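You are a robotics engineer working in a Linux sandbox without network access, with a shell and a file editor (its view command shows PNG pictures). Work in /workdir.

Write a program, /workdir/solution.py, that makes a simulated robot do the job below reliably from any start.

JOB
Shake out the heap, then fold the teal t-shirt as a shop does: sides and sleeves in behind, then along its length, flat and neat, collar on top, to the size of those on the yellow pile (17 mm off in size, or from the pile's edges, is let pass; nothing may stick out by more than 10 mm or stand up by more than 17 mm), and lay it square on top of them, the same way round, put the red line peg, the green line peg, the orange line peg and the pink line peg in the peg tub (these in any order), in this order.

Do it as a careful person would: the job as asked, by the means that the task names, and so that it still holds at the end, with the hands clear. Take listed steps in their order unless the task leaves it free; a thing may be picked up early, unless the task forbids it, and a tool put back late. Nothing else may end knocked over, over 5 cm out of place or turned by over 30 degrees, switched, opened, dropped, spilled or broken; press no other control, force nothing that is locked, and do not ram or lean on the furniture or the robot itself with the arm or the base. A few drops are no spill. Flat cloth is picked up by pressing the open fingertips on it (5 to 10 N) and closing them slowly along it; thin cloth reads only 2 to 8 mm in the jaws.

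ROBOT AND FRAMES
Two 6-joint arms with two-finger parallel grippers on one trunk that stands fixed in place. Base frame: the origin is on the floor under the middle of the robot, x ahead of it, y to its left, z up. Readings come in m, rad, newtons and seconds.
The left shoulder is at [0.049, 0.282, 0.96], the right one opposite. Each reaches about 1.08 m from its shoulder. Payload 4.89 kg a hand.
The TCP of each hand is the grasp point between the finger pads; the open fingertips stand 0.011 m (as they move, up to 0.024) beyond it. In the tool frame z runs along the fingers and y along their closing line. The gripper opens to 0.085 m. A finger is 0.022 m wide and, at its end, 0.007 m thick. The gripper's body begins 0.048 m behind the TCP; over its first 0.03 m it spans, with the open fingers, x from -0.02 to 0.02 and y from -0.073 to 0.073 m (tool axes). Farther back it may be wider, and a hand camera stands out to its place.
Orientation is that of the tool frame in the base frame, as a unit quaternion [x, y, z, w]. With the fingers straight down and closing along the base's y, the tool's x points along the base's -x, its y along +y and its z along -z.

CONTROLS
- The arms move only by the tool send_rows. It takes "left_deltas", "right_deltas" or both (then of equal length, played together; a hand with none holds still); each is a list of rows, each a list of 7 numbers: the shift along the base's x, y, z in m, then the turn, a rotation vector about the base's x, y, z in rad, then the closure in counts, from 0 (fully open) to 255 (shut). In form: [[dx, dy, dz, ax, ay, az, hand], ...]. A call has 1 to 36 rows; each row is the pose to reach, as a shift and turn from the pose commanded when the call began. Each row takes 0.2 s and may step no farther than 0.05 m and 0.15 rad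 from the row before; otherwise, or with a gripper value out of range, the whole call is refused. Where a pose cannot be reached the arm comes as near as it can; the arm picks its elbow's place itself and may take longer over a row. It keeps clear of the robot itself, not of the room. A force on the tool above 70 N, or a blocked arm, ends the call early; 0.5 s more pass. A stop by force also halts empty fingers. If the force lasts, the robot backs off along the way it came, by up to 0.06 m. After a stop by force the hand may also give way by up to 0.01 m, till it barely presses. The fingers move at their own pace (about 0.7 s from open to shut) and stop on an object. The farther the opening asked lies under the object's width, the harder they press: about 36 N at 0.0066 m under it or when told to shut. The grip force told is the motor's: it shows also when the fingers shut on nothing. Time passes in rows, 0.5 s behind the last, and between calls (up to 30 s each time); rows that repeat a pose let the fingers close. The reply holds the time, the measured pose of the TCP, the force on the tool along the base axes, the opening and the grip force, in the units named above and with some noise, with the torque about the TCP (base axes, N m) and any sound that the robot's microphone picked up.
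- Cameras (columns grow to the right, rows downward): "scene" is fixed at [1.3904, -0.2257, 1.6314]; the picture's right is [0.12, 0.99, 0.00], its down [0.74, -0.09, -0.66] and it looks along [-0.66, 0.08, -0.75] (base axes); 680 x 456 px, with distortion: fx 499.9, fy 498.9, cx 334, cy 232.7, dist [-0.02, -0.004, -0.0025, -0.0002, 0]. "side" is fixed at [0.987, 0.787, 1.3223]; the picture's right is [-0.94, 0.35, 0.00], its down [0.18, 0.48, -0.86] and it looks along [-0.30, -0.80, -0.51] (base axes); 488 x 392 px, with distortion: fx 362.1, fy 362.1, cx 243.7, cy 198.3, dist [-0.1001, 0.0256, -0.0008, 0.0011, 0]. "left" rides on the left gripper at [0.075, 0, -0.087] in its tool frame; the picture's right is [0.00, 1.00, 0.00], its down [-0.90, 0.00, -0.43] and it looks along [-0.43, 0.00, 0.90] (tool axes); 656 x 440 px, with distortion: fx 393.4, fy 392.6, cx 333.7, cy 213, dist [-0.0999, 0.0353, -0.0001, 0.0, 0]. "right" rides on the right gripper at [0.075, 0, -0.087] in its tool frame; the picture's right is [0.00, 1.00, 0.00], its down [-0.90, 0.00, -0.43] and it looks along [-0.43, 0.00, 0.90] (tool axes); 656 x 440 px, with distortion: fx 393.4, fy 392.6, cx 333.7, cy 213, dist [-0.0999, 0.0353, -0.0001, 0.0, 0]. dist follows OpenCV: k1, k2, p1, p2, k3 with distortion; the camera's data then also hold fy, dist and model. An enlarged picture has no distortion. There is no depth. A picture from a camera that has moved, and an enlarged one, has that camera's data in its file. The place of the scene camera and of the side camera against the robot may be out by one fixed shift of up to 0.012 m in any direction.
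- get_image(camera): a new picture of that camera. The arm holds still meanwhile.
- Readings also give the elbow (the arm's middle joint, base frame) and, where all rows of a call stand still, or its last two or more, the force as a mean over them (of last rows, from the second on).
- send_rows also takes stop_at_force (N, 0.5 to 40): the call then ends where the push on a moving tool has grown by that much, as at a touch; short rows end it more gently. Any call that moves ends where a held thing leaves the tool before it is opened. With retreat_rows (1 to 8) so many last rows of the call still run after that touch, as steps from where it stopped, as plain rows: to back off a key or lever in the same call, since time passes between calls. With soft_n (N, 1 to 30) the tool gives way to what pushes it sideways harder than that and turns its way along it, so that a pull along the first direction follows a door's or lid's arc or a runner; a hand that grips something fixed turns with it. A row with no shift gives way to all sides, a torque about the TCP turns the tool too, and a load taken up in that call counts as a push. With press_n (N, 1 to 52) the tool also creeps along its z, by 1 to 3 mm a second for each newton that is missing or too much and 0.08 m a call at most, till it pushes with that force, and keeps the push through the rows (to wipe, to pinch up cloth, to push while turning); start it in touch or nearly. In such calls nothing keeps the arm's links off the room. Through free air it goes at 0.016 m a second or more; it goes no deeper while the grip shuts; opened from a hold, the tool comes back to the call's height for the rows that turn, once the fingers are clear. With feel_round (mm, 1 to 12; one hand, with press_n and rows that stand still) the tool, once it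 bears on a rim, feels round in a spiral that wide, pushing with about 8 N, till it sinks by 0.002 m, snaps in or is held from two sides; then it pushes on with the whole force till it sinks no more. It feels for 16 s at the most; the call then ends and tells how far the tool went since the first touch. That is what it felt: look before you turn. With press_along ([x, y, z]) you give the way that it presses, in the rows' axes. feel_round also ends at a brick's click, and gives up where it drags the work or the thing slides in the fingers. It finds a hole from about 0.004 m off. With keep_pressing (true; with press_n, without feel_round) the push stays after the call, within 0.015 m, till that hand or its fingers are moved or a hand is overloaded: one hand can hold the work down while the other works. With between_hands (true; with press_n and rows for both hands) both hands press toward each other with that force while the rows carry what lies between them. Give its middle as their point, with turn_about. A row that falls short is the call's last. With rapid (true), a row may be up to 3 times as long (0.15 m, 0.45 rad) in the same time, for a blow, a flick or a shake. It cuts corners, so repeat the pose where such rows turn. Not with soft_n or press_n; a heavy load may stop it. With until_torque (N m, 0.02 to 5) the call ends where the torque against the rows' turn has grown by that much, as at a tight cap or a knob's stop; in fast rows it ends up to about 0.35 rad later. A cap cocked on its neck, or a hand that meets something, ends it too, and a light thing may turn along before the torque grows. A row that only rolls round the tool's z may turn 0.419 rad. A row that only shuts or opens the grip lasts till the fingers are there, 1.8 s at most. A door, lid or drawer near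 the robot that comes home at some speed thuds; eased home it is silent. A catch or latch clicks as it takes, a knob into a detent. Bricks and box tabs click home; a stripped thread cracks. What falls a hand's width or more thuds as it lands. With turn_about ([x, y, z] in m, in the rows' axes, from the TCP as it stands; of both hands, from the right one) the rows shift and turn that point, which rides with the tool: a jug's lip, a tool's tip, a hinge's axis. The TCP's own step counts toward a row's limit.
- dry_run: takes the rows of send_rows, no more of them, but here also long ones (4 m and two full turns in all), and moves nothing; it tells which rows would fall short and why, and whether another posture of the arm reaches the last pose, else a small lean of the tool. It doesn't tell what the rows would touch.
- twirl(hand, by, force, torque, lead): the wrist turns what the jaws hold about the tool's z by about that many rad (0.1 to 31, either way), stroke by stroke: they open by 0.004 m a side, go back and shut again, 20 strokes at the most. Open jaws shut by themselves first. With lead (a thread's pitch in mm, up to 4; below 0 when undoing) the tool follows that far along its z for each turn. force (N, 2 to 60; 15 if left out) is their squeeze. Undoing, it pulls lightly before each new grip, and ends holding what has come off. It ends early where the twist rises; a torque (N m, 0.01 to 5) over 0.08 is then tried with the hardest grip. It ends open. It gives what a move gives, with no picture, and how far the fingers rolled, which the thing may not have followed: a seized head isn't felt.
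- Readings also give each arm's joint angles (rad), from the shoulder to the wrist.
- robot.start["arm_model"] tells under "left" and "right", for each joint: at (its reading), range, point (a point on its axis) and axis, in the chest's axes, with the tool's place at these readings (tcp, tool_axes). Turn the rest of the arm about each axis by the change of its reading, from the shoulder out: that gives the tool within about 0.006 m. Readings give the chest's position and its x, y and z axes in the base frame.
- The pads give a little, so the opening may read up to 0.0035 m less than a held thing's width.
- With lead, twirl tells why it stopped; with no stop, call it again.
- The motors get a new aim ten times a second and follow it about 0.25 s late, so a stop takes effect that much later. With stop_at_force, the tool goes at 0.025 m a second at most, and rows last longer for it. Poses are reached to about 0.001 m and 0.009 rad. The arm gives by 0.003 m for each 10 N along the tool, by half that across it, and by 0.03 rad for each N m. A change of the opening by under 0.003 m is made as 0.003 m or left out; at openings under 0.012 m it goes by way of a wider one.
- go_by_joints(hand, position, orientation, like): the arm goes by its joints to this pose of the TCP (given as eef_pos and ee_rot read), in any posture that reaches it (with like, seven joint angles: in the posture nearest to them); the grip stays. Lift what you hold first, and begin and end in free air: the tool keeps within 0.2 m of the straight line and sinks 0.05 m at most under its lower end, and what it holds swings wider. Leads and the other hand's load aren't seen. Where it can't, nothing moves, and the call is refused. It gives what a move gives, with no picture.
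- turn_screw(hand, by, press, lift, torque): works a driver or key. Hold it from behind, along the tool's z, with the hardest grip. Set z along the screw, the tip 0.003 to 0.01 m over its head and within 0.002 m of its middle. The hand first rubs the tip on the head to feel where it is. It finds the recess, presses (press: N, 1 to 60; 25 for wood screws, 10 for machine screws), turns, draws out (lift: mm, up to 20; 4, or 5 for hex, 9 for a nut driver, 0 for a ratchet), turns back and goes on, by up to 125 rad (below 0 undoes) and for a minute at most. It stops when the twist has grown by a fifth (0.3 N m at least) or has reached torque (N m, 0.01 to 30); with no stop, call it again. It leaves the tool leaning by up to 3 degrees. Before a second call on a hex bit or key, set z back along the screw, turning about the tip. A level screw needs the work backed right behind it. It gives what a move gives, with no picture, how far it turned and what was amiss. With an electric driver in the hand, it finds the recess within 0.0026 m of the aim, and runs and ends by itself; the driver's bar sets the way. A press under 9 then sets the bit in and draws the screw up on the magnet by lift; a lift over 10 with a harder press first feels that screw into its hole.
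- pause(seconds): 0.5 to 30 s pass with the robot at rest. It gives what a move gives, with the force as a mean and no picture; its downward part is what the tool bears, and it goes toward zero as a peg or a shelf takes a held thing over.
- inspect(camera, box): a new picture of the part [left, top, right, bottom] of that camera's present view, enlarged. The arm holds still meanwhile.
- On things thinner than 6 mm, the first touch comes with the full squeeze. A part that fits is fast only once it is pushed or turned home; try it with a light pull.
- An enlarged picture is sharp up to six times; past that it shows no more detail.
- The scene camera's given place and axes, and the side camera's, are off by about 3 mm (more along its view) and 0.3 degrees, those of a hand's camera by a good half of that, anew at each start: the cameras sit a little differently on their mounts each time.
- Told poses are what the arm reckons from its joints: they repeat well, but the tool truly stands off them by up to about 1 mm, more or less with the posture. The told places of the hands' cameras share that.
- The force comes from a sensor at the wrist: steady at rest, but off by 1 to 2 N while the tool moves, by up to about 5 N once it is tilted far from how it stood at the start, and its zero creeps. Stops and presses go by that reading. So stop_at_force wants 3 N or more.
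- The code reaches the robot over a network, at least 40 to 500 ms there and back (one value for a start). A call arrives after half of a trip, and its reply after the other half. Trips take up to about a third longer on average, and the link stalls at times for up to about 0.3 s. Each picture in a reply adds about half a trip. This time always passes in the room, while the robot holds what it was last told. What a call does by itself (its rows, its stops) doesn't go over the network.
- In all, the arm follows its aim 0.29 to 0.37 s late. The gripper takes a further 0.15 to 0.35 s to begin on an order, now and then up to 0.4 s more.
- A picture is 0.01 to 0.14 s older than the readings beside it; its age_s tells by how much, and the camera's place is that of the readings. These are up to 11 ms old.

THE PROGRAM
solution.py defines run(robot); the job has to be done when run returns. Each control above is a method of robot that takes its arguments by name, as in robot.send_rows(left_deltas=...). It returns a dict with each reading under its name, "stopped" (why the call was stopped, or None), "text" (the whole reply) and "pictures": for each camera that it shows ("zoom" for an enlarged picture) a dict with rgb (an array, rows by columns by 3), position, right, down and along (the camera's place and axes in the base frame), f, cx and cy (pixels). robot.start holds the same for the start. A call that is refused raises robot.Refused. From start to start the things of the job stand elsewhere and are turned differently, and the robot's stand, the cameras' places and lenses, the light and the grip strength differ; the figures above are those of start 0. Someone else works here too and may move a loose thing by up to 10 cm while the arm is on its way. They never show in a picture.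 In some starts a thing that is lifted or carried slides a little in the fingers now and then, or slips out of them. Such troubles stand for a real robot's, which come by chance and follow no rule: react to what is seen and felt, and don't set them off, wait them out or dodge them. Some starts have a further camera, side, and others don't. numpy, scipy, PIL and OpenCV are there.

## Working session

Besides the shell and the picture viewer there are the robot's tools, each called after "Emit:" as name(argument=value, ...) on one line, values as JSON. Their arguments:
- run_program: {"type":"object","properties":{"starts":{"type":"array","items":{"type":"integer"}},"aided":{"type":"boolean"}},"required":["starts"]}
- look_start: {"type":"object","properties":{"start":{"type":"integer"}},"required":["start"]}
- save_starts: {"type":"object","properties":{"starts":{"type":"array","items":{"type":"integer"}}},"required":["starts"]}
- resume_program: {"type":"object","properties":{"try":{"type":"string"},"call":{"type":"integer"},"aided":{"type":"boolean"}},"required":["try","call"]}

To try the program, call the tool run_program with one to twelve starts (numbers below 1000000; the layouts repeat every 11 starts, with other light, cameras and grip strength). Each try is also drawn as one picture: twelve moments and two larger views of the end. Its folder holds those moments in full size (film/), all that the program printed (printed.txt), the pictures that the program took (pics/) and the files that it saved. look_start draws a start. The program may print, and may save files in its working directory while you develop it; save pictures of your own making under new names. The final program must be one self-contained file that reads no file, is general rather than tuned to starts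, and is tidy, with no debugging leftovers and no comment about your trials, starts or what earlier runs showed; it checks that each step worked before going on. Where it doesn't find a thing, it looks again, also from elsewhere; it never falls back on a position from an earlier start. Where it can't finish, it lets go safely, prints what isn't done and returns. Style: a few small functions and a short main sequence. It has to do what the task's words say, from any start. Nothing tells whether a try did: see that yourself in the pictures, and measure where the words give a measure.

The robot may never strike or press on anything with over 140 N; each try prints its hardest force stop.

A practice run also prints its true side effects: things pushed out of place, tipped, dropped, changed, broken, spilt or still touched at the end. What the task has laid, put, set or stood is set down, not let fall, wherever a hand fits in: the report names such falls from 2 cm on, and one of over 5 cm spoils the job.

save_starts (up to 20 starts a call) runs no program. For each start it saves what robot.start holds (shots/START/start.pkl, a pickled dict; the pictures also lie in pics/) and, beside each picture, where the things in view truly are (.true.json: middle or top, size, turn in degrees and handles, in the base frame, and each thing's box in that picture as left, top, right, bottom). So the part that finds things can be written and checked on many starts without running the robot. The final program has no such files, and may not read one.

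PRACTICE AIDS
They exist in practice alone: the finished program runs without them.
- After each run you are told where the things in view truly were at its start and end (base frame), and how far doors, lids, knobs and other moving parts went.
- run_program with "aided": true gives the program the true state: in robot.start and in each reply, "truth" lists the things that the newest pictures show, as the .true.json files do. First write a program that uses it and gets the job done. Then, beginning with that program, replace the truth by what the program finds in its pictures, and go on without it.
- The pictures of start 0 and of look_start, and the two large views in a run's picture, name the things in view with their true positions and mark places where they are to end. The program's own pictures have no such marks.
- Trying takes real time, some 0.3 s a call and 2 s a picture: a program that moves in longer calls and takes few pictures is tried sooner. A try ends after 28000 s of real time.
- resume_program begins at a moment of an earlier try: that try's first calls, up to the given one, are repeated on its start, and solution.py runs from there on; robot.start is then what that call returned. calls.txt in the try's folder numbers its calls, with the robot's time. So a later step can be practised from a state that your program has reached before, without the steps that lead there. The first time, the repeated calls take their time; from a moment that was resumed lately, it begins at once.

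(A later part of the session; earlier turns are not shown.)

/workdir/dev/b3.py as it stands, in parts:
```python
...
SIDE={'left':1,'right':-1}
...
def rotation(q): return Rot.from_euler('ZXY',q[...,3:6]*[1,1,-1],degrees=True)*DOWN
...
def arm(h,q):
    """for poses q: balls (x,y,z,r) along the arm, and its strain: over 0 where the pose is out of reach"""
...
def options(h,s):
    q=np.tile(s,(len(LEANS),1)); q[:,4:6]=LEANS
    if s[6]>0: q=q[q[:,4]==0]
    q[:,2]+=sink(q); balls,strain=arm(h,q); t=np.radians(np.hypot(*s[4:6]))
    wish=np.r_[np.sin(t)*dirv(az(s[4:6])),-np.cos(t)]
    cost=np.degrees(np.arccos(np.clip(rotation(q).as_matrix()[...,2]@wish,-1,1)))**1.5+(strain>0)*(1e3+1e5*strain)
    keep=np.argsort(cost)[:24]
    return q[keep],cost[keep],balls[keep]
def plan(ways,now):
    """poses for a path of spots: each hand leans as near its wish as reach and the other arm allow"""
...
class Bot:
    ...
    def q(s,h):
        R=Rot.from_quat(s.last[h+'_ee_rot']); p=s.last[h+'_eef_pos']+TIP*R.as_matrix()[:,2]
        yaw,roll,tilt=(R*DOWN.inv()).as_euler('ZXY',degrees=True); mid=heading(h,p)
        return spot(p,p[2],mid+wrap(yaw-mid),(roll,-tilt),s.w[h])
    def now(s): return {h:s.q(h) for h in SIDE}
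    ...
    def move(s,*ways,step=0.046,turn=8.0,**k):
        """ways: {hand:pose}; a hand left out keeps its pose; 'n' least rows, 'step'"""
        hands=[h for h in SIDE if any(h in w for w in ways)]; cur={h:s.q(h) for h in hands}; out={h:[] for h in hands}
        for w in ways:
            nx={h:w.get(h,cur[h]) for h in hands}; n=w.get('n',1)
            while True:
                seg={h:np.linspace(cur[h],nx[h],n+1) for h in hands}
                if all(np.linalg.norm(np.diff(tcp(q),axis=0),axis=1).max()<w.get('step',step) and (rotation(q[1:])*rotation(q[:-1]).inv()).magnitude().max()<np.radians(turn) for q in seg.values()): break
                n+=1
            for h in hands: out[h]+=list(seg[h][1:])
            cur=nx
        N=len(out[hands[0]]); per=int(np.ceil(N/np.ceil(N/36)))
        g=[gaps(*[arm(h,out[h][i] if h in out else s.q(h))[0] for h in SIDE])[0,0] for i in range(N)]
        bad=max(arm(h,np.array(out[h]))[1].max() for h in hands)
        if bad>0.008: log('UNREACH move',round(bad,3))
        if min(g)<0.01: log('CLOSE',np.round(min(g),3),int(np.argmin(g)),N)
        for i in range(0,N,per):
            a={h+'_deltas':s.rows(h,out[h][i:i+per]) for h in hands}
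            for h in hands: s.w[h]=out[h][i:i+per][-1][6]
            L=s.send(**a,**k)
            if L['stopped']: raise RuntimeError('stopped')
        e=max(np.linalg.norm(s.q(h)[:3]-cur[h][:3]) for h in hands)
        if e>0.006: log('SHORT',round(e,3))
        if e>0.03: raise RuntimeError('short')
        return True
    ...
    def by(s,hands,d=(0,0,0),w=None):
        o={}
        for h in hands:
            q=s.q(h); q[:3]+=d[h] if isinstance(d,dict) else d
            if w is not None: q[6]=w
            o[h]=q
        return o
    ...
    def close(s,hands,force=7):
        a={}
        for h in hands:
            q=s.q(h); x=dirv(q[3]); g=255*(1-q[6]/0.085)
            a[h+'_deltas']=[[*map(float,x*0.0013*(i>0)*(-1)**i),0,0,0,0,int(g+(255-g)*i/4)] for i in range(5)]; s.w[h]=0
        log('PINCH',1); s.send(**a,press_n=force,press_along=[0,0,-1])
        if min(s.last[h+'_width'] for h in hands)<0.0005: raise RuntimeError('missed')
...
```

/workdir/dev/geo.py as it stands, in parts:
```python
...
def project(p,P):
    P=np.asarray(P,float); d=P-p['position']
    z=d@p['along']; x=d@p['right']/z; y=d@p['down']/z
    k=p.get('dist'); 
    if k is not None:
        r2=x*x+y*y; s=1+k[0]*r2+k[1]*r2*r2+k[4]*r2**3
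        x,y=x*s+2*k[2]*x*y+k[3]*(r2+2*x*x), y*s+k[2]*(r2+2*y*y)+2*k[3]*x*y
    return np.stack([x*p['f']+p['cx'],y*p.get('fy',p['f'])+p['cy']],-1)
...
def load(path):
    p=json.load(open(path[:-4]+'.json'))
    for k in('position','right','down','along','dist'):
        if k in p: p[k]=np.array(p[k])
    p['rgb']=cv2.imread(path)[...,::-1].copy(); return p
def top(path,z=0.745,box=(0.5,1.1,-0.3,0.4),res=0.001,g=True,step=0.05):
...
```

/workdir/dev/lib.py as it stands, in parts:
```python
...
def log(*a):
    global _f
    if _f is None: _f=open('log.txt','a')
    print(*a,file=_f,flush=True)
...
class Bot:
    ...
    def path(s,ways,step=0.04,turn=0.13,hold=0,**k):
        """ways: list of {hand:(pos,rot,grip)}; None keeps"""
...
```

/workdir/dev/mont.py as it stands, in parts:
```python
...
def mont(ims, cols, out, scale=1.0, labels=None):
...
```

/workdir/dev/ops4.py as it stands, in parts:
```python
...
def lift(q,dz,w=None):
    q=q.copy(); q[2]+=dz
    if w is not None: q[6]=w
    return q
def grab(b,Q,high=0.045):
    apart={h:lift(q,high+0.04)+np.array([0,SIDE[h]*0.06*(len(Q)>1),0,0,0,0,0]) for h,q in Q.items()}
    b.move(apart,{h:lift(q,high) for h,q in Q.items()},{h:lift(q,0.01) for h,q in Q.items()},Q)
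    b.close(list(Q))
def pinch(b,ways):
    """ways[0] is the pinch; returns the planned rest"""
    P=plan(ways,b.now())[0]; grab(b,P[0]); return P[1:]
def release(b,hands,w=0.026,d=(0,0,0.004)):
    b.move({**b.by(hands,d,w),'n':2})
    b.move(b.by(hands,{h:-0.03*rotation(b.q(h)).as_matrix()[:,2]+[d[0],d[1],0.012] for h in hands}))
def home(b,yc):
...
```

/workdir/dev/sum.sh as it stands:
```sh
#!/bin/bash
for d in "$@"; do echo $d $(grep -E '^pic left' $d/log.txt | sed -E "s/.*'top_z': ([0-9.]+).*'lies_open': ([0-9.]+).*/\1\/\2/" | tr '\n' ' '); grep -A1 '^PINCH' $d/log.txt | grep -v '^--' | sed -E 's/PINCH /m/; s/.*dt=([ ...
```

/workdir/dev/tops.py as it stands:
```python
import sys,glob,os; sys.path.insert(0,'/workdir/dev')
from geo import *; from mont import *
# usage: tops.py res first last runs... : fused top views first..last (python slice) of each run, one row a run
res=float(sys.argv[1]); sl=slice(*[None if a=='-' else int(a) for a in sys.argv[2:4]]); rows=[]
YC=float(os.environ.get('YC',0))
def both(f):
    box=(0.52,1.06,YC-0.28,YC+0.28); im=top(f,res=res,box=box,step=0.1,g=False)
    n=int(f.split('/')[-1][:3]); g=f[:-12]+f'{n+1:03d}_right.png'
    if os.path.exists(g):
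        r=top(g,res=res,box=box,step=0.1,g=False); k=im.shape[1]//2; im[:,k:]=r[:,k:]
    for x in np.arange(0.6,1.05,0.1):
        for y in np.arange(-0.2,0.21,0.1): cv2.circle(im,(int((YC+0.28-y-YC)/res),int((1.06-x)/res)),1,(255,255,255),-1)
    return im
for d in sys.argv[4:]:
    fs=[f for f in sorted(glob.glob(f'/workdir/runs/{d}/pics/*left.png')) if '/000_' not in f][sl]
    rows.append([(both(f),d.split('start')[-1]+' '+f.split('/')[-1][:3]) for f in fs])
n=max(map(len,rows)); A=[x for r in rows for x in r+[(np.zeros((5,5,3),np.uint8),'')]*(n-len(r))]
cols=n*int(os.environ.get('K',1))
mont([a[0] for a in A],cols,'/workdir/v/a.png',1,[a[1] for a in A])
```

```bash
cd /workdir; python3 - <<'E'
s=open('dev/b3.py').read()
s=s.replace("if s[6]>0: q=q[q[:,4]==0]","if s[6]>0 and s[2]<T+0.075: q=q[q[:,4]==0]")
s=s.replace("        if min(g)<0.01: log('CLOSE',np.round(min(g),3),int(np.argmin(g)),N)","        if min(g)<0.01: log('CLOSE',np.round(min(g),3),int(np.argmin(g)),N)\n        if min(g)<-0.015: raise RuntimeError('arms would meet')")
open('dev/b3.py','w').write(s)
s=open('dev/ops4.py').read()
i=s.index("def grab"); j=s.index("def release")
s=s[:i]+'''def pinch(b,ways):
    """ways[0] is the pinch; returns the planned rest"""
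    Q=ways[0]; apart={h:lift(q,0.085)+np.array([0,SIDE[h]*0.06*(len(Q)>1),0,0,0,0,0]) for h,q in Q.items()}
    P=plan([apart,{h:lift(q,0.04) for h,q in Q.items()}]+ways,b.now())[0]
    b.move(*P[:2],{h:lift(q,0.01) for h,q in P[2].items()},P[2]); b.close(list(Q)); return P[3:]
'''+s[j:]
open('dev/ops4.py','w').write(s)
E
cd /tmp/t;  rm -f log.txt; python3 f2.py 0 1 2 3 4 5 6 7 8 9 10 11; grep -E '^(=====|UNREACH|CLOSE|Trace)' log.txt | cut -c1-330 | tr '\n' ' '; grep -A1 -B1 -m3 UNREACH log.txt | cut -c1-200
```

```text
===== 0 UNREACH move 0.016 UNREACH move 0.021 ===== 1 UNREACH move 0.025 UNREACH move 0.029 ===== 2 UNREACH move 0.016 UNREACH move 0.021 UNREACH 0.003 ===== 3 ===== 4 ===== 5 ===== 6 UNREACH move 0.013 ===== 7 ===== 8 UNREACH move 0.018 UNREACH move 0.023 ===== 9 UNREACH move 0.026 UNREACH move 0.031 ===== 10 CLOSE 0.006 4 18 ===== 11 [t=68.6 dt=1.1 real=0.0] L [0.874 0.193 0.758] [76. 11. -0.] w=0.0220 F=[0, 0, 0] R [ 0.787 -0.071  0.761] [76. 33. 11.] w=0.0220 F=[0, 0, 0] stop=None
UNREACH move 0.016
[t=69.5 dt=0.9 real=0.0] L [0.887 0.19  0.799] [76. 11. -0.] w=0.0220 F=[0, 0, 0] R [ 0.809 -0.083  0.798] [76. 33. 11.] w=0.0220 F=[0, 0, 0] stop=None
UNREACH move 0.021
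[t=73.2 dt=3.7 real=0.0] L [0.63  0.125 1.196] [ 0.  0. -0.] w=0.0850 F=[0, 0, 0] R [ 0.63  -0.125  1.196] [ 0.  0. -0.] w=0.0850 F=[0, 0, 0] stop=None
--
[t=68.6 dt=1.1 real=0.0] L [0.874 0.193 0.759] [-14.   0. -11.] w=0.0220 F=[0, 0, 0] R [ 0.787 -0.071  0.764] [-14.  11. -33.] w=0.0220 F=[0, 0, 0] stop=None
UNREACH move 0.025
[t=69.5 dt=0.9 real=0.0] L [0.887 0.19  0.801] [-14.   0. -11.] w=0.0220 F=[0, 0, 0] R [ 0.809 -0.082  0.8  ] [-14.  11. -33.] w=0.0220 F=[0, 0, 0] stop=None
```

```bash
cd /workdir; python3 - <<'E'
s=open('dev/ops4.py').read()
s=s.replace("""    b.move(b.by(hands,{h:-0.03*rotation(b.q(h)).as_matrix()[:,2]+[d[0],d[1],0.012] for h in hands}))""","""    back=b.by(hands,{h:-0.03*rotation(b.q(h)).as_matrix()[:,2]+[d[0],d[1],0.012] for h in hands})
    b.move({h:q if arm(h,q)[1][0]<0.004 else lift(b.q(h),0.04) for h,q in back.items()})""")
open('dev/ops4.py','w').write(s)
E
cd /tmp/t;  rm -f log.txt; python3 f2.py 0 1 2 3 4 5 6 7 8 9 10 11; grep -E '^(=====|UNREACH|CLOSE|Trace)' log.txt | cut -c1-330 | tr '\n' ' '
```

```text
===== 0 ===== 1 UNREACH move 0.01 ===== 2 UNREACH 0.003 ===== 3 ===== 4 ===== 5 ===== 6 ===== 7 ===== 8 ===== 9 UNREACH move 0.011 ===== 10 CLOSE 0.006 4 18 ===== 11 
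```

Emit:
run_program(starts=[402,413,424,435,446,457,468,479,490,501,512,523], aided=true)

```text
start 402: the program ran to its end; ended at 112 s after 43 calls; force stops 0; side effects: none; picture: runs/010_start402/film.png
truly, at the start (base frame, m): teal t-shirt middle [0.965, -0.367, 0.772], its own corners (two of the hem, then the upper outer ends) [[0.995, -0.441, 0.741], [0.964, -0.375, 0.741], [1.043, -0.289, 0.741], [0.91, -0.444, 0.741]], the middle of its top edge [0.96, -0.281, 0.745], 20% lying open; red line peg middle [0.857, 0.489, 0.748], turned 74.0 degrees; tub top [0.905, 0.35, 0.752], turned -90.0 degrees; green line peg middle [0.807, 0.325, 0.756], turned 175.0 degrees; orange line peg middle [0.743, 0.479, 0.748], turned 9.0 degrees; pink line peg middle [0.707, 0.3, 0.756], turned 1.0 degrees; cream laundry board middle [0.83, 0.35, 0.744], turned -90.0 degrees; peg tub middle [0.905, 0.35, 0.77], turned -90.0 degrees; folded yellow t-shirt middle [0.706, -0.416, 0.771], turned -82.0 degrees; folded yellow t-shirt middle [0.713, -0.421, 0.75], turned -85.0 degrees
truly, at the end (base frame, m): teal t-shirt middle [0.86, 0.187, 0.756], its own corners (two of the hem, then the upper outer ends) [[0.889, 0.221, 0.757], [0.888, 0.238, 0.75], [0.846, 0.253, 0.761], [0.772, 0.26, 0.751]], the middle of its top edge [0.863, 0.19, 0.766], 24% lying open; red line peg middle [0.857, 0.489, 0.748], turned 74.0 degrees; tub top [0.905, 0.35, 0.752], turned -90.0 degrees; green line peg middle [0.807, 0.325, 0.756], turned 175.0 degrees; orange line peg middle [0.743, 0.479, 0.748], turned 9.0 degrees; pink line peg middle [0.707, 0.3, 0.756], turned 1.0 degrees
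FAIL RuntimeError('arms would meet')

start 413: the program ran to its end; ended at 108 s after 45 calls; force stops 0; side effects: none; picture: runs/010_start413/film.png
truly, at the start (base frame, m): teal t-shirt middle [0.965, -0.367, 0.772], its own corners (two of the hem, then the upper outer ends) [[0.995, -0.441, 0.741], [0.964, -0.375, 0.741], [1.043, -0.289, 0.741], [0.91, -0.444, 0.741]], the middle of its top edge [0.96, -0.281, 0.745], 20% lying open; red line peg middle [0.857, 0.489, 0.748], turned 74.0 degrees; tub top [0.905, 0.35, 0.752], turned -90.0 degrees; green line peg middle [0.807, 0.325, 0.756], turned 175.0 degrees; orange line peg middle [0.743, 0.479, 0.748], turned 9.0 degrees; pink line peg middle [0.707, 0.3, 0.756], turned 1.0 degrees; folded yellow t-shirt middle [0.706, -0.416, 0.771], turned -82.0 degrees; cream laundry board middle [0.83, 0.35, 0.744], turned -90.0 degrees; folded yellow t-shirt middle [0.713, -0.421, 0.75], turned -85.0 degrees
truly, at the end (base frame, m): teal t-shirt middle [0.74, -0.409, 0.796], its own corners (two of the hem, then the upper outer ends) [[0.778, -0.306, 0.78], [0.82, -0.466, 0.782], [0.742, -0.446, 0.788], [0.758, -0.354, 0.803]], the middle of its top edge [0.734, -0.401, 0.807], 25% lying open; red line peg middle [0.857, 0.489, 0.748], turned 74.0 degrees; tub top [0.905, 0.35, 0.752], turned -90.0 degrees; green line peg middle [0.807, 0.325, 0.756], turned 175.0 degrees; orange line peg middle [0.743, 0.479, 0.748], turned 9.0 degrees; pink line peg middle [0.707, 0.3, 0.756], turned 1.0 degrees; folded yellow t-shirt middle [0.706, -0.416, 0.771], turned -82.0 degrees; folded yellow t-shirt middle [0.713, -0.421, 0.75], turned -85.0 degrees

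start 424: the program ran to its end; ended at 126 s after 53 calls; force stops 0; side effects: none; picture: runs/010_start424/film.png
truly, at the start (base frame, m): teal t-shirt middle [0.965, -0.367, 0.772], its own corners (two of the hem, then the upper outer ends) [[0.995, -0.441, 0.741], [0.964, -0.375, 0.741], [1.043, -0.289, 0.741], [0.91, -0.444, 0.741]], the middle of its top edge [0.96, -0.281, 0.745], 20% lying open; red line peg middle [0.857, 0.489, 0.748], turned 74.0 degrees; tub top [0.905, 0.35, 0.752], turned -90.0 degrees; green line peg middle [0.807, 0.325, 0.756], turned 175.0 degrees; orange line peg middle [0.743, 0.479, 0.748], turned 9.0 degrees; pink line peg middle [0.707, 0.3, 0.756], turned 1.0 degrees; cream laundry board middle [0.83, 0.35, 0.744], turned -90.0 degrees; peg tub middle [0.905, 0.35, 0.77], turned -90.0 degrees; folded yellow t-shirt middle [0.706, -0.416, 0.771], turned -82.0 degrees; folded yellow t-shirt middle [0.713, -0.421, 0.75], turned -85.0 degrees
truly, at the end (base frame, m): teal t-shirt middle [0.74, -0.386, 0.8], its own corners (two of the hem, then the upper outer ends) [[0.718, -0.357, 0.823], [0.723, -0.419, 0.823], [0.747, -0.344, 0.807], [0.745, -0.369, 0.8]], the middle of its top edge [0.691, -0.31, 0.793], 24% lying open; red line peg middle [0.857, 0.489, 0.748], turned 74.0 degrees; tub top [0.905, 0.35, 0.752], turned -90.0 degrees; green line peg middle [0.807, 0.325, 0.756], turned 175.0 degrees; orange line peg middle [0.743, 0.479, 0.748], turned 9.0 degrees; pink line peg middle [0.707, 0.3, 0.756], turned 1.0 degrees; folded yellow t-shirt middle [0.706, -0.416, 0.771], turned -82.0 degrees; folded yellow t-shirt middle [0.713, -0.421, 0.75], turned -85.0 degrees

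start 435: the program ran to its end; ended at 85 s after 34 calls; force stops 0; side effects: kid tee is still touched; picture: runs/010_start435/film.png
truly, at the start (base frame, m): teal t-shirt middle [0.965, -0.367, 0.772], its own corners (two of the hem, then the upper outer ends) [[0.995, -0.441, 0.741], [0.964, -0.375, 0.741], [1.043, -0.289, 0.741], [0.91, -0.444, 0.741]], the middle of its top edge [0.96, -0.281, 0.745], 20% lying open; red line peg middle [0.857, 0.489, 0.748], turned 74.0 degrees; tub top [0.905, 0.35, 0.752], turned -90.0 degrees; green line peg middle [0.807, 0.325, 0.756], turned 175.0 degrees; orange line peg middle [0.743, 0.479, 0.748], turned 9.0 degrees; pink line peg middle [0.707, 0.3, 0.756], turned 1.0 degrees; cream laundry board middle [0.83, 0.35, 0.744], turned -90.0 degrees; peg tub middle [0.905, 0.35, 0.77], turned -90.0 degrees; folded yellow t-shirt middle [0.706, -0.416, 0.771], turned -82.0 degrees; folded yellow t-shirt middle [0.713, -0.421, 0.75], turned -85.0 degrees
truly, at the end (base frame, m): teal t-shirt middle [0.793, 0.04, 0.746], its own corners (two of the hem, then the upper outer ends) [[0.838, 0.268, 0.751], [0.661, 0.237, 0.742], [0.846, -0.06, 0.741], [0.999, -0.012, 0.743]], the middle of its top edge [0.829, -0.153, 0.748], 69% lying open; red line peg middle [0.857, 0.489, 0.748], turned 74.0 degrees; tub top [0.905, 0.35, 0.752], turned -90.0 degrees; green line peg middle [0.807, 0.325, 0.756], turned 175.0 degrees; orange line peg middle [0.743, 0.479, 0.748], turned 9.0 degrees; pink line peg middle [0.707, 0.3, 0.756], turned 1.0 degrees; cream laundry board middle [0.83, 0.35, 0.744], turned -90.0 degrees; peg tub middle [0.905, 0.35, 0.77], turned -90.0 degrees; folded yellow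 t-shirt middle [0.706, -0.416, 0.771], turned -82.0 degrees; folded yellow t-shirt middle [0.713, -0.421, 0.75], turned -85.0 degrees
FAIL RuntimeError('missed')

start 446: the program ran to its end; ended at 118 s after 51 calls; force stops 0; side effects: none; picture: runs/010_start446/film.png
truly, at the start (base frame, m): teal t-shirt middle [0.965, -0.367, 0.772], its own corners (two of the hem, then the upper outer ends) [[0.995, -0.441, 0.741], [0.964, -0.375, 0.741], [1.043, -0.289, 0.741], [0.91, -0.444, 0.741]], the middle of its top edge [0.96, -0.281, 0.745], 20% lying open; red line peg middle [0.857, 0.489, 0.748], turned 74.0 degrees; tub top [0.905, 0.35, 0.752], turned -90.0 degrees; green line peg middle [0.807, 0.325, 0.756], turned 175.0 degrees; orange line peg middle [0.743, 0.479, 0.748], turned 9.0 degrees; pink line peg middle [0.707, 0.3, 0.756], turned 1.0 degrees; cream laundry board middle [0.83, 0.35, 0.744], turned -90.0 degrees; peg tub middle [0.905, 0.35, 0.77], turned -90.0 degrees
truly, at the end (base frame, m): teal t-shirt middle [0.694, -0.412, 0.795], its own corners (two of the hem, then the upper outer ends) [[0.743, -0.308, 0.77], [0.767, -0.443, 0.786], [0.777, -0.443, 0.799], [0.734, -0.384, 0.793]], the middle of its top edge [0.821, -0.4, 0.79], 34% lying open; red line peg middle [0.857, 0.489, 0.748], turned 74.0 degrees; tub top [0.929, 0.357, 0.752], turned -86.0 degrees; green line peg middle [0.807, 0.325, 0.756], turned 175.0 degrees; orange line peg middle [0.743, 0.479, 0.748], turned 9.0 degrees; pink line peg middle [0.707, 0.3, 0.756], turned 1.0 degrees; folded yellow t-shirt middle [0.706, -0.416, 0.771], turned -82.0 degrees; folded yellow t-shirt middle [0.713, -0.421, 0.75], turned -85.0 degrees

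start 457: the program ran to its end; ended at 137 s after 51 calls; force stops 0; side effects: none; picture: runs/010_start457/film.png
truly, at the start (base frame, m): teal t-shirt middle [0.965, -0.367, 0.772], its own corners (two of the hem, then the upper outer ends) [[0.995, -0.441, 0.741], [0.964, -0.375, 0.741], [1.043, -0.289, 0.741], [0.91, -0.444, 0.741]], the middle of its top edge [0.96, -0.281, 0.745], 20% lying open; red line peg middle [0.857, 0.489, 0.748], turned 74.0 degrees; tub top [0.905, 0.35, 0.752], turned -90.0 degrees; green line peg middle [0.807, 0.325, 0.756], turned 175.0 degrees; orange line peg middle [0.743, 0.479, 0.748], turned 9.0 degrees; pink line peg middle [0.707, 0.3, 0.756], turned 1.0 degrees; cream laundry board middle [0.83, 0.35, 0.744], turned -90.0 degrees; peg tub middle [0.905, 0.35, 0.77], turned -90.0 degrees; folded yellow t-shirt middle [0.706, -0.416, 0.771], turned -82.0 degrees; folded yellow t-shirt middle [0.713, -0.421, 0.75], turned -85.0 degrees
truly, at the end (base frame, m): teal t-shirt middle [0.671, -0.428, 0.787], its own corners (two of the hem, then the upper outer ends) [[0.694, -0.319, 0.764], [0.718, -0.538, 0.742], [0.655, -0.47, 0.792], [0.67, -0.36, 0.791]], the middle of its top edge [0.816, -0.405, 0.784], 39% lying open; red line peg middle [0.857, 0.489, 0.748], turned 74.0 degrees; tub top [0.926, 0.358, 0.752], turned -86.0 degrees; green line peg middle [0.807, 0.325, 0.756], turned 175.0 degrees; orange line peg middle [0.743, 0.479, 0.748], turned 9.0 degrees; pink line peg middle [0.707, 0.3, 0.756], turned 1.0 degrees; folded yellow t-shirt middle [0.706, -0.416, 0.771], turned -82.0 degrees; folded yellow t-shirt middle [0.713, -0.421, 0.75], turned -85.0 degrees

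start 468: the program ran to its end; ended at 91 s after 38 calls; force stops 0; side effects: none; picture: runs/010_start468/film.png
truly, at the start (base frame, m): teal t-shirt middle [0.965, -0.367, 0.772], its own corners (two of the hem, then the upper outer ends) [[0.995, -0.441, 0.741], [0.964, -0.375, 0.741], [1.043, -0.289, 0.741], [0.91, -0.444, 0.741]], the middle of its top edge [0.96, -0.281, 0.745], 20% lying open; red line peg middle [0.857, 0.489, 0.748], turned 74.0 degrees; tub top [0.905, 0.35, 0.752], turned -90.0 degrees; green line peg middle [0.807, 0.325, 0.756], turned 175.0 degrees; orange line peg middle [0.743, 0.479, 0.748], turned 9.0 degrees; pink line peg middle [0.707, 0.3, 0.756], turned 1.0 degrees; cream laundry board middle [0.83, 0.35, 0.744], turned -90.0 degrees; folded yellow t-shirt middle [0.706, -0.416, 0.771], turned -82.0 degrees
truly, at the end (base frame, m): teal t-shirt middle [0.769, 0.038, 0.749], its own corners (two of the hem, then the upper outer ends) [[0.786, 0.197, 0.764], [0.66, 0.231, 0.742], [0.781, -0.067, 0.741], [0.925, 0.034, 0.745]], the middle of its top edge [0.827, -0.156, 0.743], 63% lying open; red line peg middle [0.857, 0.489, 0.748], turned 74.0 degrees; tub top [0.905, 0.35, 0.752], turned -90.0 degrees; green line peg middle [0.807, 0.325, 0.756], turned 175.0 degrees; orange line peg middle [0.743, 0.479, 0.748], turned 9.0 degrees; pink line peg middle [0.707, 0.3, 0.756], turned 1.0 degrees; cream laundry board middle [0.83, 0.35, 0.744], turned -90.0 degrees; peg tub middle [0.905, 0.35, 0.77], turned -90.0 degrees; folded yellow t-shirt middle [0.706, -0.416, 0.771], turned -82.0 degrees; folded yellow t-shirt middle [0.713, -0.421, 0.75], turned -85.0 degrees
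FAIL RuntimeError('short')

start 479: the program ran to its end; ended at 128 s after 53 calls; force stops 0; side effects: none; picture: runs/010_start479/film.png
truly, at the start (base frame, m): teal t-shirt middle [0.965, -0.367, 0.772], its own corners (two of the hem, then the upper outer ends) [[0.995, -0.441, 0.741], [0.964, -0.375, 0.741], [1.043, -0.289, 0.741], [0.91, -0.444, 0.741]], the middle of its top edge [0.96, -0.281, 0.745], 20% lying open; red line peg middle [0.857, 0.489, 0.748], turned 74.0 degrees; tub top [0.905, 0.35, 0.752], turned -90.0 degrees; green line peg middle [0.807, 0.325, 0.756], turned 175.0 degrees; orange line peg middle [0.743, 0.479, 0.748], turned 9.0 degrees; pink line peg middle [0.707, 0.3, 0.756], turned 1.0 degrees; cream laundry board middle [0.83, 0.35, 0.744], turned -90.0 degrees; peg tub middle [0.905, 0.35, 0.77], turned -90.0 degrees; folded yellow t-shirt middle [0.706, -0.416, 0.771], turned -82.0 degrees
truly, at the end (base frame, m): teal t-shirt middle [0.671, -0.417, 0.787], its own corners (two of the hem, then the upper outer ends) [[0.665, -0.335, 0.746], [0.718, -0.516, 0.755], [0.656, -0.474, 0.796], [0.657, -0.323, 0.797]], the middle of its top edge [0.807, -0.408, 0.783], 38% lying open; red line peg middle [0.857, 0.489, 0.748], turned 74.0 degrees; tub top [0.915, 0.372, 0.752], turned -90.0 degrees; green line peg middle [0.807, 0.325, 0.756], turned 175.0 degrees; orange line peg middle [0.743, 0.479, 0.748], turned 9.0 degrees; pink line peg middle [0.707, 0.3, 0.756], turned 1.0 degrees; folded yellow t-shirt middle [0.706, -0.416, 0.771], turned -82.0 degrees; folded yellow t-shirt middle [0.713, -0.421, 0.75], turned -85.0 degrees

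start 490: the program ran to its end; ended at 162 s after 59 calls; force stops 0; side effects: none; picture: runs/010_start490/film.png
truly, at the start (base frame, m): teal t-shirt middle [0.965, -0.367, 0.772], its own corners (two of the hem, then the upper outer ends) [[0.995, -0.441, 0.741], [0.964, -0.375, 0.741], [1.043, -0.289, 0.741], [0.91, -0.444, 0.741]], the middle of its top edge [0.96, -0.281, 0.745], 20% lying open; red line peg middle [0.857, 0.489, 0.748], turned 74.0 degrees; tub top [0.905, 0.35, 0.752], turned -90.0 degrees; green line peg middle [0.807, 0.325, 0.756], turned 175.0 degrees; orange line peg middle [0.743, 0.479, 0.748], turned 9.0 degrees; pink line peg middle [0.707, 0.3, 0.756], turned 1.0 degrees
truly, at the end (base frame, m): teal t-shirt middle [0.694, -0.41, 0.79], its own corners (two of the hem, then the upper outer ends) [[0.723, -0.317, 0.777], [0.753, -0.443, 0.786], [0.77, -0.408, 0.783], [0.736, -0.315, 0.744]], the middle of its top edge [0.842, -0.414, 0.784], 38% lying open; red line peg middle [0.857, 0.489, 0.748], turned 74.0 degrees; tub top [0.905, 0.35, 0.752], turned -90.0 degrees; green line peg middle [0.807, 0.325, 0.756], turned 175.0 degrees; orange line peg middle [0.743, 0.479, 0.748], turned 9.0 degrees; pink line peg middle [0.707, 0.3, 0.756], turned 1.0 degrees; folded yellow t-shirt middle [0.706, -0.416, 0.771], turned -82.0 degrees; folded yellow t-shirt middle [0.713, -0.421, 0.75], turned -85.0 degrees

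start 501: the program ran to its end; ended at 122 s after 53 calls; force stops 0; side effects: none; picture: runs/010_start501/film.png
truly, at the start (base frame, m): teal t-shirt middle [0.965, -0.367, 0.772], its own corners (two of the hem, then the upper outer ends) [[0.995, -0.441, 0.741], [0.964, -0.375, 0.741], [1.043, -0.289, 0.741], [0.91, -0.444, 0.741]], the middle of its top edge [0.96, -0.281, 0.745], 20% lying open; red line peg middle [0.857, 0.489, 0.748], turned 74.0 degrees; tub top [0.905, 0.35, 0.752], turned -90.0 degrees; green line peg middle [0.807, 0.325, 0.756], turned 175.0 degrees; orange line peg middle [0.743, 0.479, 0.748], turned 9.0 degrees; pink line peg middle [0.707, 0.3, 0.756], turned 1.0 degrees; folded yellow t-shirt middle [0.706, -0.416, 0.771], turned -82.0 degrees; cream laundry board middle [0.83, 0.35, 0.744], turned -90.0 degrees; folded yellow t-shirt middle [0.713, -0.421, 0.75], turned -85.0 degrees; peg tub middle [0.905, 0.35, 0.77], turned -90.0 degrees
truly, at the end (base frame, m): teal t-shirt middle [0.75, -0.394, 0.796], its own corners (two of the hem, then the upper outer ends) [[0.827, -0.329, 0.765], [0.846, -0.436, 0.761], [0.774, -0.358, 0.802], [0.807, -0.346, 0.804]], the middle of its top edge [0.74, -0.409, 0.805], 23% lying open; red line peg middle [0.857, 0.489, 0.748], turned 74.0 degrees; tub top [0.905, 0.35, 0.752], turned -90.0 degrees; green line peg middle [0.807, 0.325, 0.756], turned 175.0 degrees; orange line peg middle [0.743, 0.479, 0.748], turned 9.0 degrees; pink line peg middle [0.707, 0.3, 0.756], turned 1.0 degrees; folded yellow t-shirt middle [0.706, -0.416, 0.771], turned -82.0 degrees; folded yellow t-shirt middle [0.713, -0.421, 0.75], turned -85.0 degrees

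start 512: the program ran to its end; ended at 130 s after 49 calls; force stops 0; side effects: none; picture: runs/010_start512/film.png
truly, at the start (base frame, m): teal t-shirt middle [0.965, -0.367, 0.772], its own corners (two of the hem, then the upper outer ends) [[0.995, -0.441, 0.741], [0.964, -0.375, 0.741], [1.043, -0.289, 0.741], [0.91, -0.444, 0.741]], the middle of its top edge [0.96, -0.281, 0.745], 20% lying open; red line peg middle [0.857, 0.489, 0.748], turned 74.0 degrees; tub top [0.905, 0.35, 0.752], turned -90.0 degrees; green line peg middle [0.807, 0.325, 0.756], turned 175.0 degrees; orange line peg middle [0.743, 0.479, 0.748], turned 9.0 degrees; pink line peg middle [0.707, 0.3, 0.756], turned 1.0 degrees; cream laundry board middle [0.83, 0.35, 0.744], turned -90.0 degrees; folded yellow t-shirt middle [0.706, -0.416, 0.771], turned -82.0 degrees; folded yellow t-shirt middle [0.713, -0.421, 0.75], turned -85.0 degrees; peg tub middle [0.905, 0.35, 0.77], turned -90.0 degrees
truly, at the end (base frame, m): teal t-shirt middle [0.707, 0.006, 0.752], its own corners (two of the hem, then the upper outer ends) [[0.784, 0.134, 0.752], [0.792, -0.126, 0.748], [0.767, -0.024, 0.748], [0.763, 0.034, 0.745]], the middle of its top edge [0.826, 0.002, 0.742], 35% lying open; red line peg middle [0.857, 0.489, 0.748], turned 74.0 degrees; tub top [0.909, 0.357, 0.752], turned -90.0 degrees; green line peg middle [0.807, 0.325, 0.756], turned 175.0 degrees; orange line peg middle [0.743, 0.479, 0.748], turned 9.0 degrees; pink line peg middle [0.707, 0.3, 0.756], turned 1.0 degrees; folded yellow t-shirt middle [0.706, -0.416, 0.771], turned -82.0 degrees; folded yellow t-shirt middle [0.713, -0.421, 0.75], turned -85.0 degrees; cream laundry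 board middle [0.83, 0.35, 0.744], turned -90.0 degrees; peg tub middle [0.909, 0.357, 0.77], turned -90.0 degrees
FAIL RuntimeError('arms would meet')

start 523: the program ran to its end; ended at 85 s after 34 calls; force stops 0; side effects: kid tee is still touched; picture: runs/010_start523/film.png
truly, at the start (base frame, m): teal t-shirt middle [0.965, -0.367, 0.772], its own corners (two of the hem, then the upper outer ends) [[0.995, -0.441, 0.741], [0.964, -0.375, 0.741], [1.043, -0.289, 0.741], [0.91, -0.444, 0.741]], the middle of its top edge [0.96, -0.281, 0.745], 20% lying open; red line peg middle [0.857, 0.489, 0.748], turned 74.0 degrees; tub top [0.905, 0.35, 0.752], turned -90.0 degrees; green line peg middle [0.807, 0.325, 0.756], turned 175.0 degrees; orange line peg middle [0.743, 0.479, 0.748], turned 9.0 degrees; pink line peg middle [0.707, 0.3, 0.756], turned 1.0 degrees
truly, at the end (base frame, m): teal t-shirt middle [0.75, 0.032, 0.75], its own corners (two of the hem, then the upper outer ends) [[0.736, 0.252, 0.742], [0.639, 0.222, 0.746], [0.821, -0.056, 0.743], [0.797, -0.05, 0.744]], the middle of its top edge [0.82, -0.148, 0.751], 53% lying open; red line peg middle [0.857, 0.489, 0.748], turned 74.0 degrees; tub top [0.905, 0.35, 0.752], turned -90.0 degrees; green line peg middle [0.807, 0.325, 0.756], turned 175.0 degrees; orange line peg middle [0.743, 0.479, 0.748], turned 9.0 degrees; pink line peg middle [0.707, 0.3, 0.756], turned 1.0 degrees; cream laundry board middle [0.83, 0.35, 0.744], turned -90.0 degrees; peg tub middle [0.905, 0.35, 0.77], turned -90.0 degrees; blue parts board middle [0.892, 0.15, 0.569], turned -90.0 degrees; thumb nut middle [0.827, 0.51, 0.571], turned -90.0 degrees; arm nut middle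 [0.772, 0.515, 0.572], turned -90.0 degrees; thumb nut middle [0.88, 0.51, 0.571], turned -90.0 degrees; guide ring middle [0.822, 0.31, 0.441], turned -90.0 degrees; bearing ring middle [0.937, 0.51, 0.571], turned -90.0 degrees; folded yellow t-shirt middle [0.706, -0.416, 0.771], turned -82.0 degrees; folded yellow t-shirt middle [0.713, -0.421, 0.75], turned -85.0 degrees
FAIL RuntimeError('stopped')
```

```bash
cd /workdir; K=3 python3 dev/tops.py 0.0022 1 4 010_start{435,446,457,468,479,512,523,490,501,402,413,424} 2>&1 | tail -3
```

```text
(no output)
```

View /workdir/v/a.png

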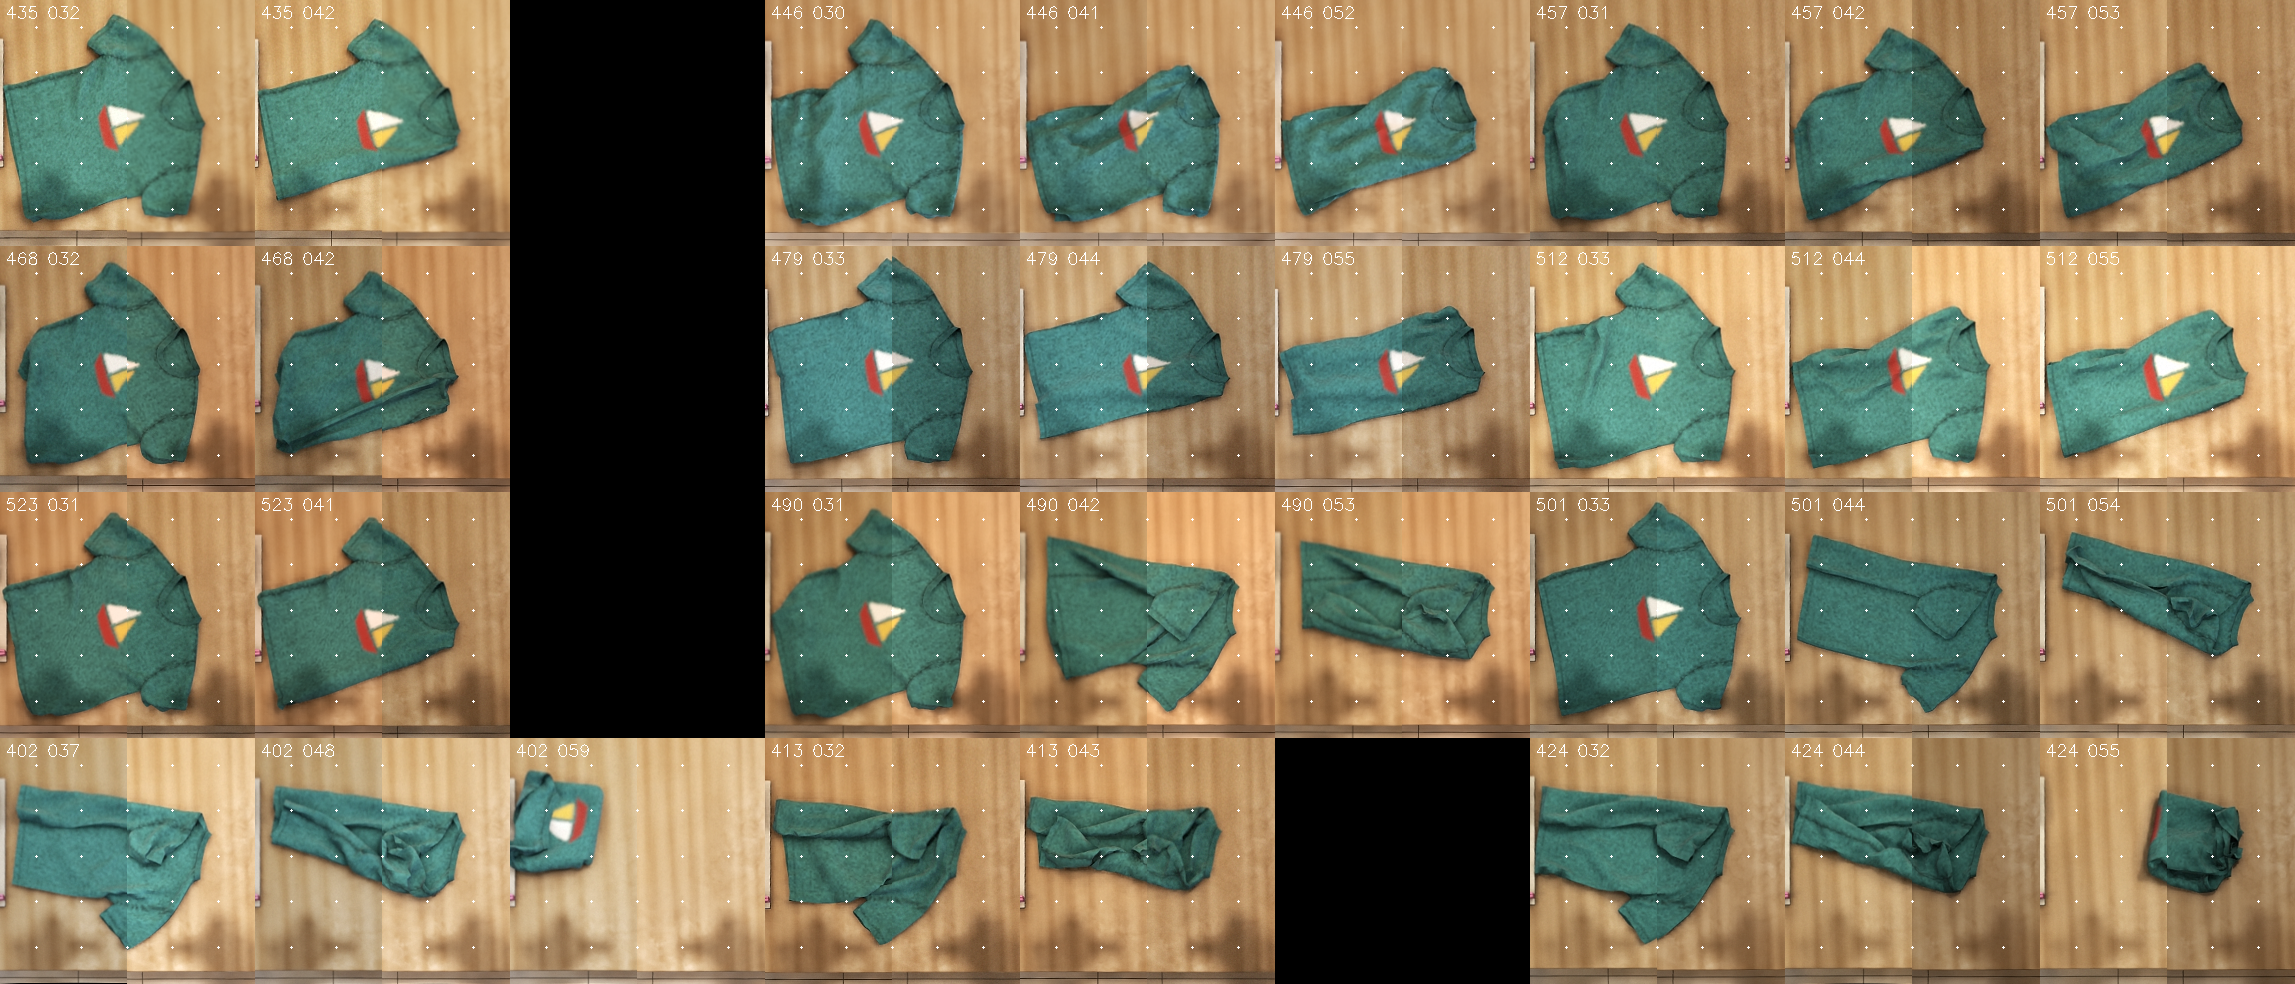

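```bash
cd /workdir
cat > dev/ends.py <<'E'
import sys,glob; sys.path.insert(0,'/workdir/dev')
from geo import *; from mont import *
A=[]
for d in sys.argv[1:]:
    S=sorted(glob.glob(f'/workdir/runs/{d}/pics/*scene.png'))[-3:]; r=sorted(glob.glob(f'/workdir/runs/{d}/pics/*right.png'))[-1]; n=d.split('start')[-1]
    for f,c in zip(S,([0.72,-0.27,0.92],[0.76,-0.41,0.92],[0.71,-0.41,0.78])):
        p=load(f); u,v=project(p,c); k=130 if c[2]>0.8 else 80
        A.append((cv2.resize(cv2.getRectSubPix(p['rgb'][...,::-1].copy(),(2*k,2*k),(float(u),float(v))),(280,280),interpolation=cv2.INTER_CUBIC),n))
    A.append((top(r,0.79,(0.706-0.175,0.706+0.175,-0.416-0.175,-0.416+0.175),0.00125,False),n))
mont([a[0] for a in A],8,'/workdir/v/a.png',1,[a[1] for a in A])
E
python3 dev/ends.py 010_start{446,490,457,479,413,501}; grep -h STRIP runs/010_start{446,457,479,512,490}/log.txt; dev/sum.sh runs/010_start{435,446,457,479,512,523,490,501} | cut -c1-200
```

```text
STRIP [[-0.097, 0.104], [-0.1, 0.1], [-0.091, 0.081], [-0.086, 0.106], [-0.098, 0.106]] 0.43
STRIP [[-0.095, 0.107], [-0.102, 0.102], [-0.103, 0.082], [-0.108, 0.099], [-0.107, 0.103]] 0.433
STRIP [[-0.094, 0.1], [-0.1, 0.1], [-0.096, 0.087], [-0.094, 0.095], [-0.096, 0.102]] 0.438
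STRIP [[-0.097, 0.107], [-0.102, 0.102], [-0.099, 0.083], [-0.102, 0.107], [-0.103, 0.103]] 0.436
STRIP [[-0.092, 0.097], [-0.096, 0.096], [-0.094, 0.093], [-0.09, 0.095], [-0.083, 0.097]] 0.44
runs/010_start435 0.767/0.69 0.764/0.93 0.768/0.71
m1 1.9s 853,068 | m1 1.8s 031,061 | m1 2.7s 037,027 | m1 2.4s 065,041 | m1 2.3s 000,031 | 
UNREACH 0.001
SHORT 0.007
runs/010_start446 0.773/0.7 0.767/0.88 0.772/0.71 0.77/0.55
m1 1.7s 851,059 | m1 2.4s 036,048 | m1 2.5s 031,039 | m1 2.3s 025,031 | m1 2.0s 031,031 | m1 2.5s 067,045 | 
UNREACH 0.003
UNREACH move 0.012
runs/010_start457 0.77/0.69 0.77/0.86 0.773/0.7 0.77/0.56
m1 3.2s 853,060 | m1 2.7s 036,048 | m1 2.8s 060,052 | m1 3.0s 044,060 | m1 2.9s 027,032 | m1 2.8s 040,044 | 
UNREACH 0.009
UNREACH move 0.009
UNREACH move 0.009
SHORT 0.006
runs/010_start479 0.772/0.66 0.764/0.92 0.771/0.7 0.772/0.53
m1 1.8s 853,073 | m1 1.8s 029,065 | m1 2.6s 039,039 | m1 2.5s 023,044 | m1 2.5s 044,039 | m1 1.8s 065,073 | 
UNREACH move 0.01
runs/010_start512 0.774/0.69 0.77/0.91 0.778/0.71 0.772/0.57
m1 1.9s 851,076 | m1 2.6s 046,065 | m1 2.5s 030,072 | m1 2.7s 027,049 | m1 2.6s 046,061 | m1 2.5s 061,061 | 
UNREACH 0.004
UNREACH move 0.013
SHORT 0.006
CLOSE -0.016 5 18
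runs/010_start523 0.771/0.69 0.766/0.9 0.766/0.74
m1 2.3s 851,065 | m1 1.7s 036,059 | m1 2.6s 052,036 | m1 2.6s 036,036 | m1 2.5s 016,043 | 
[t=85.4 dt=3.9 stopped in row 17 (left hand): the held thing left the tool;
runs/010_start490 0.772/0.68 0.766/0.88 0.767/0.72 0.785/0.53 0.803/0.24
m1 2.0s 851,070 | m1 2.9s 035,064 | m1 2.8s 038,035 | m1 3.1s 058,035 | m1 2.6s 016,019 | m1 2.8s 045,035 | m1 2.5s 045,038 | 
UNREACH move 0.012
runs/010_start501 0.77/0.67 0.762/0.93 0.759/0.7 0.781/0.41
m1 2.5s 852,068 | m1 1.7s 041,060 | m1 1.7s 041,032 | m1 2.0s 032,053 | m1 2.4s 032,036 | m1 2.4s 048,065 | 
UNREACH move 0.012
```

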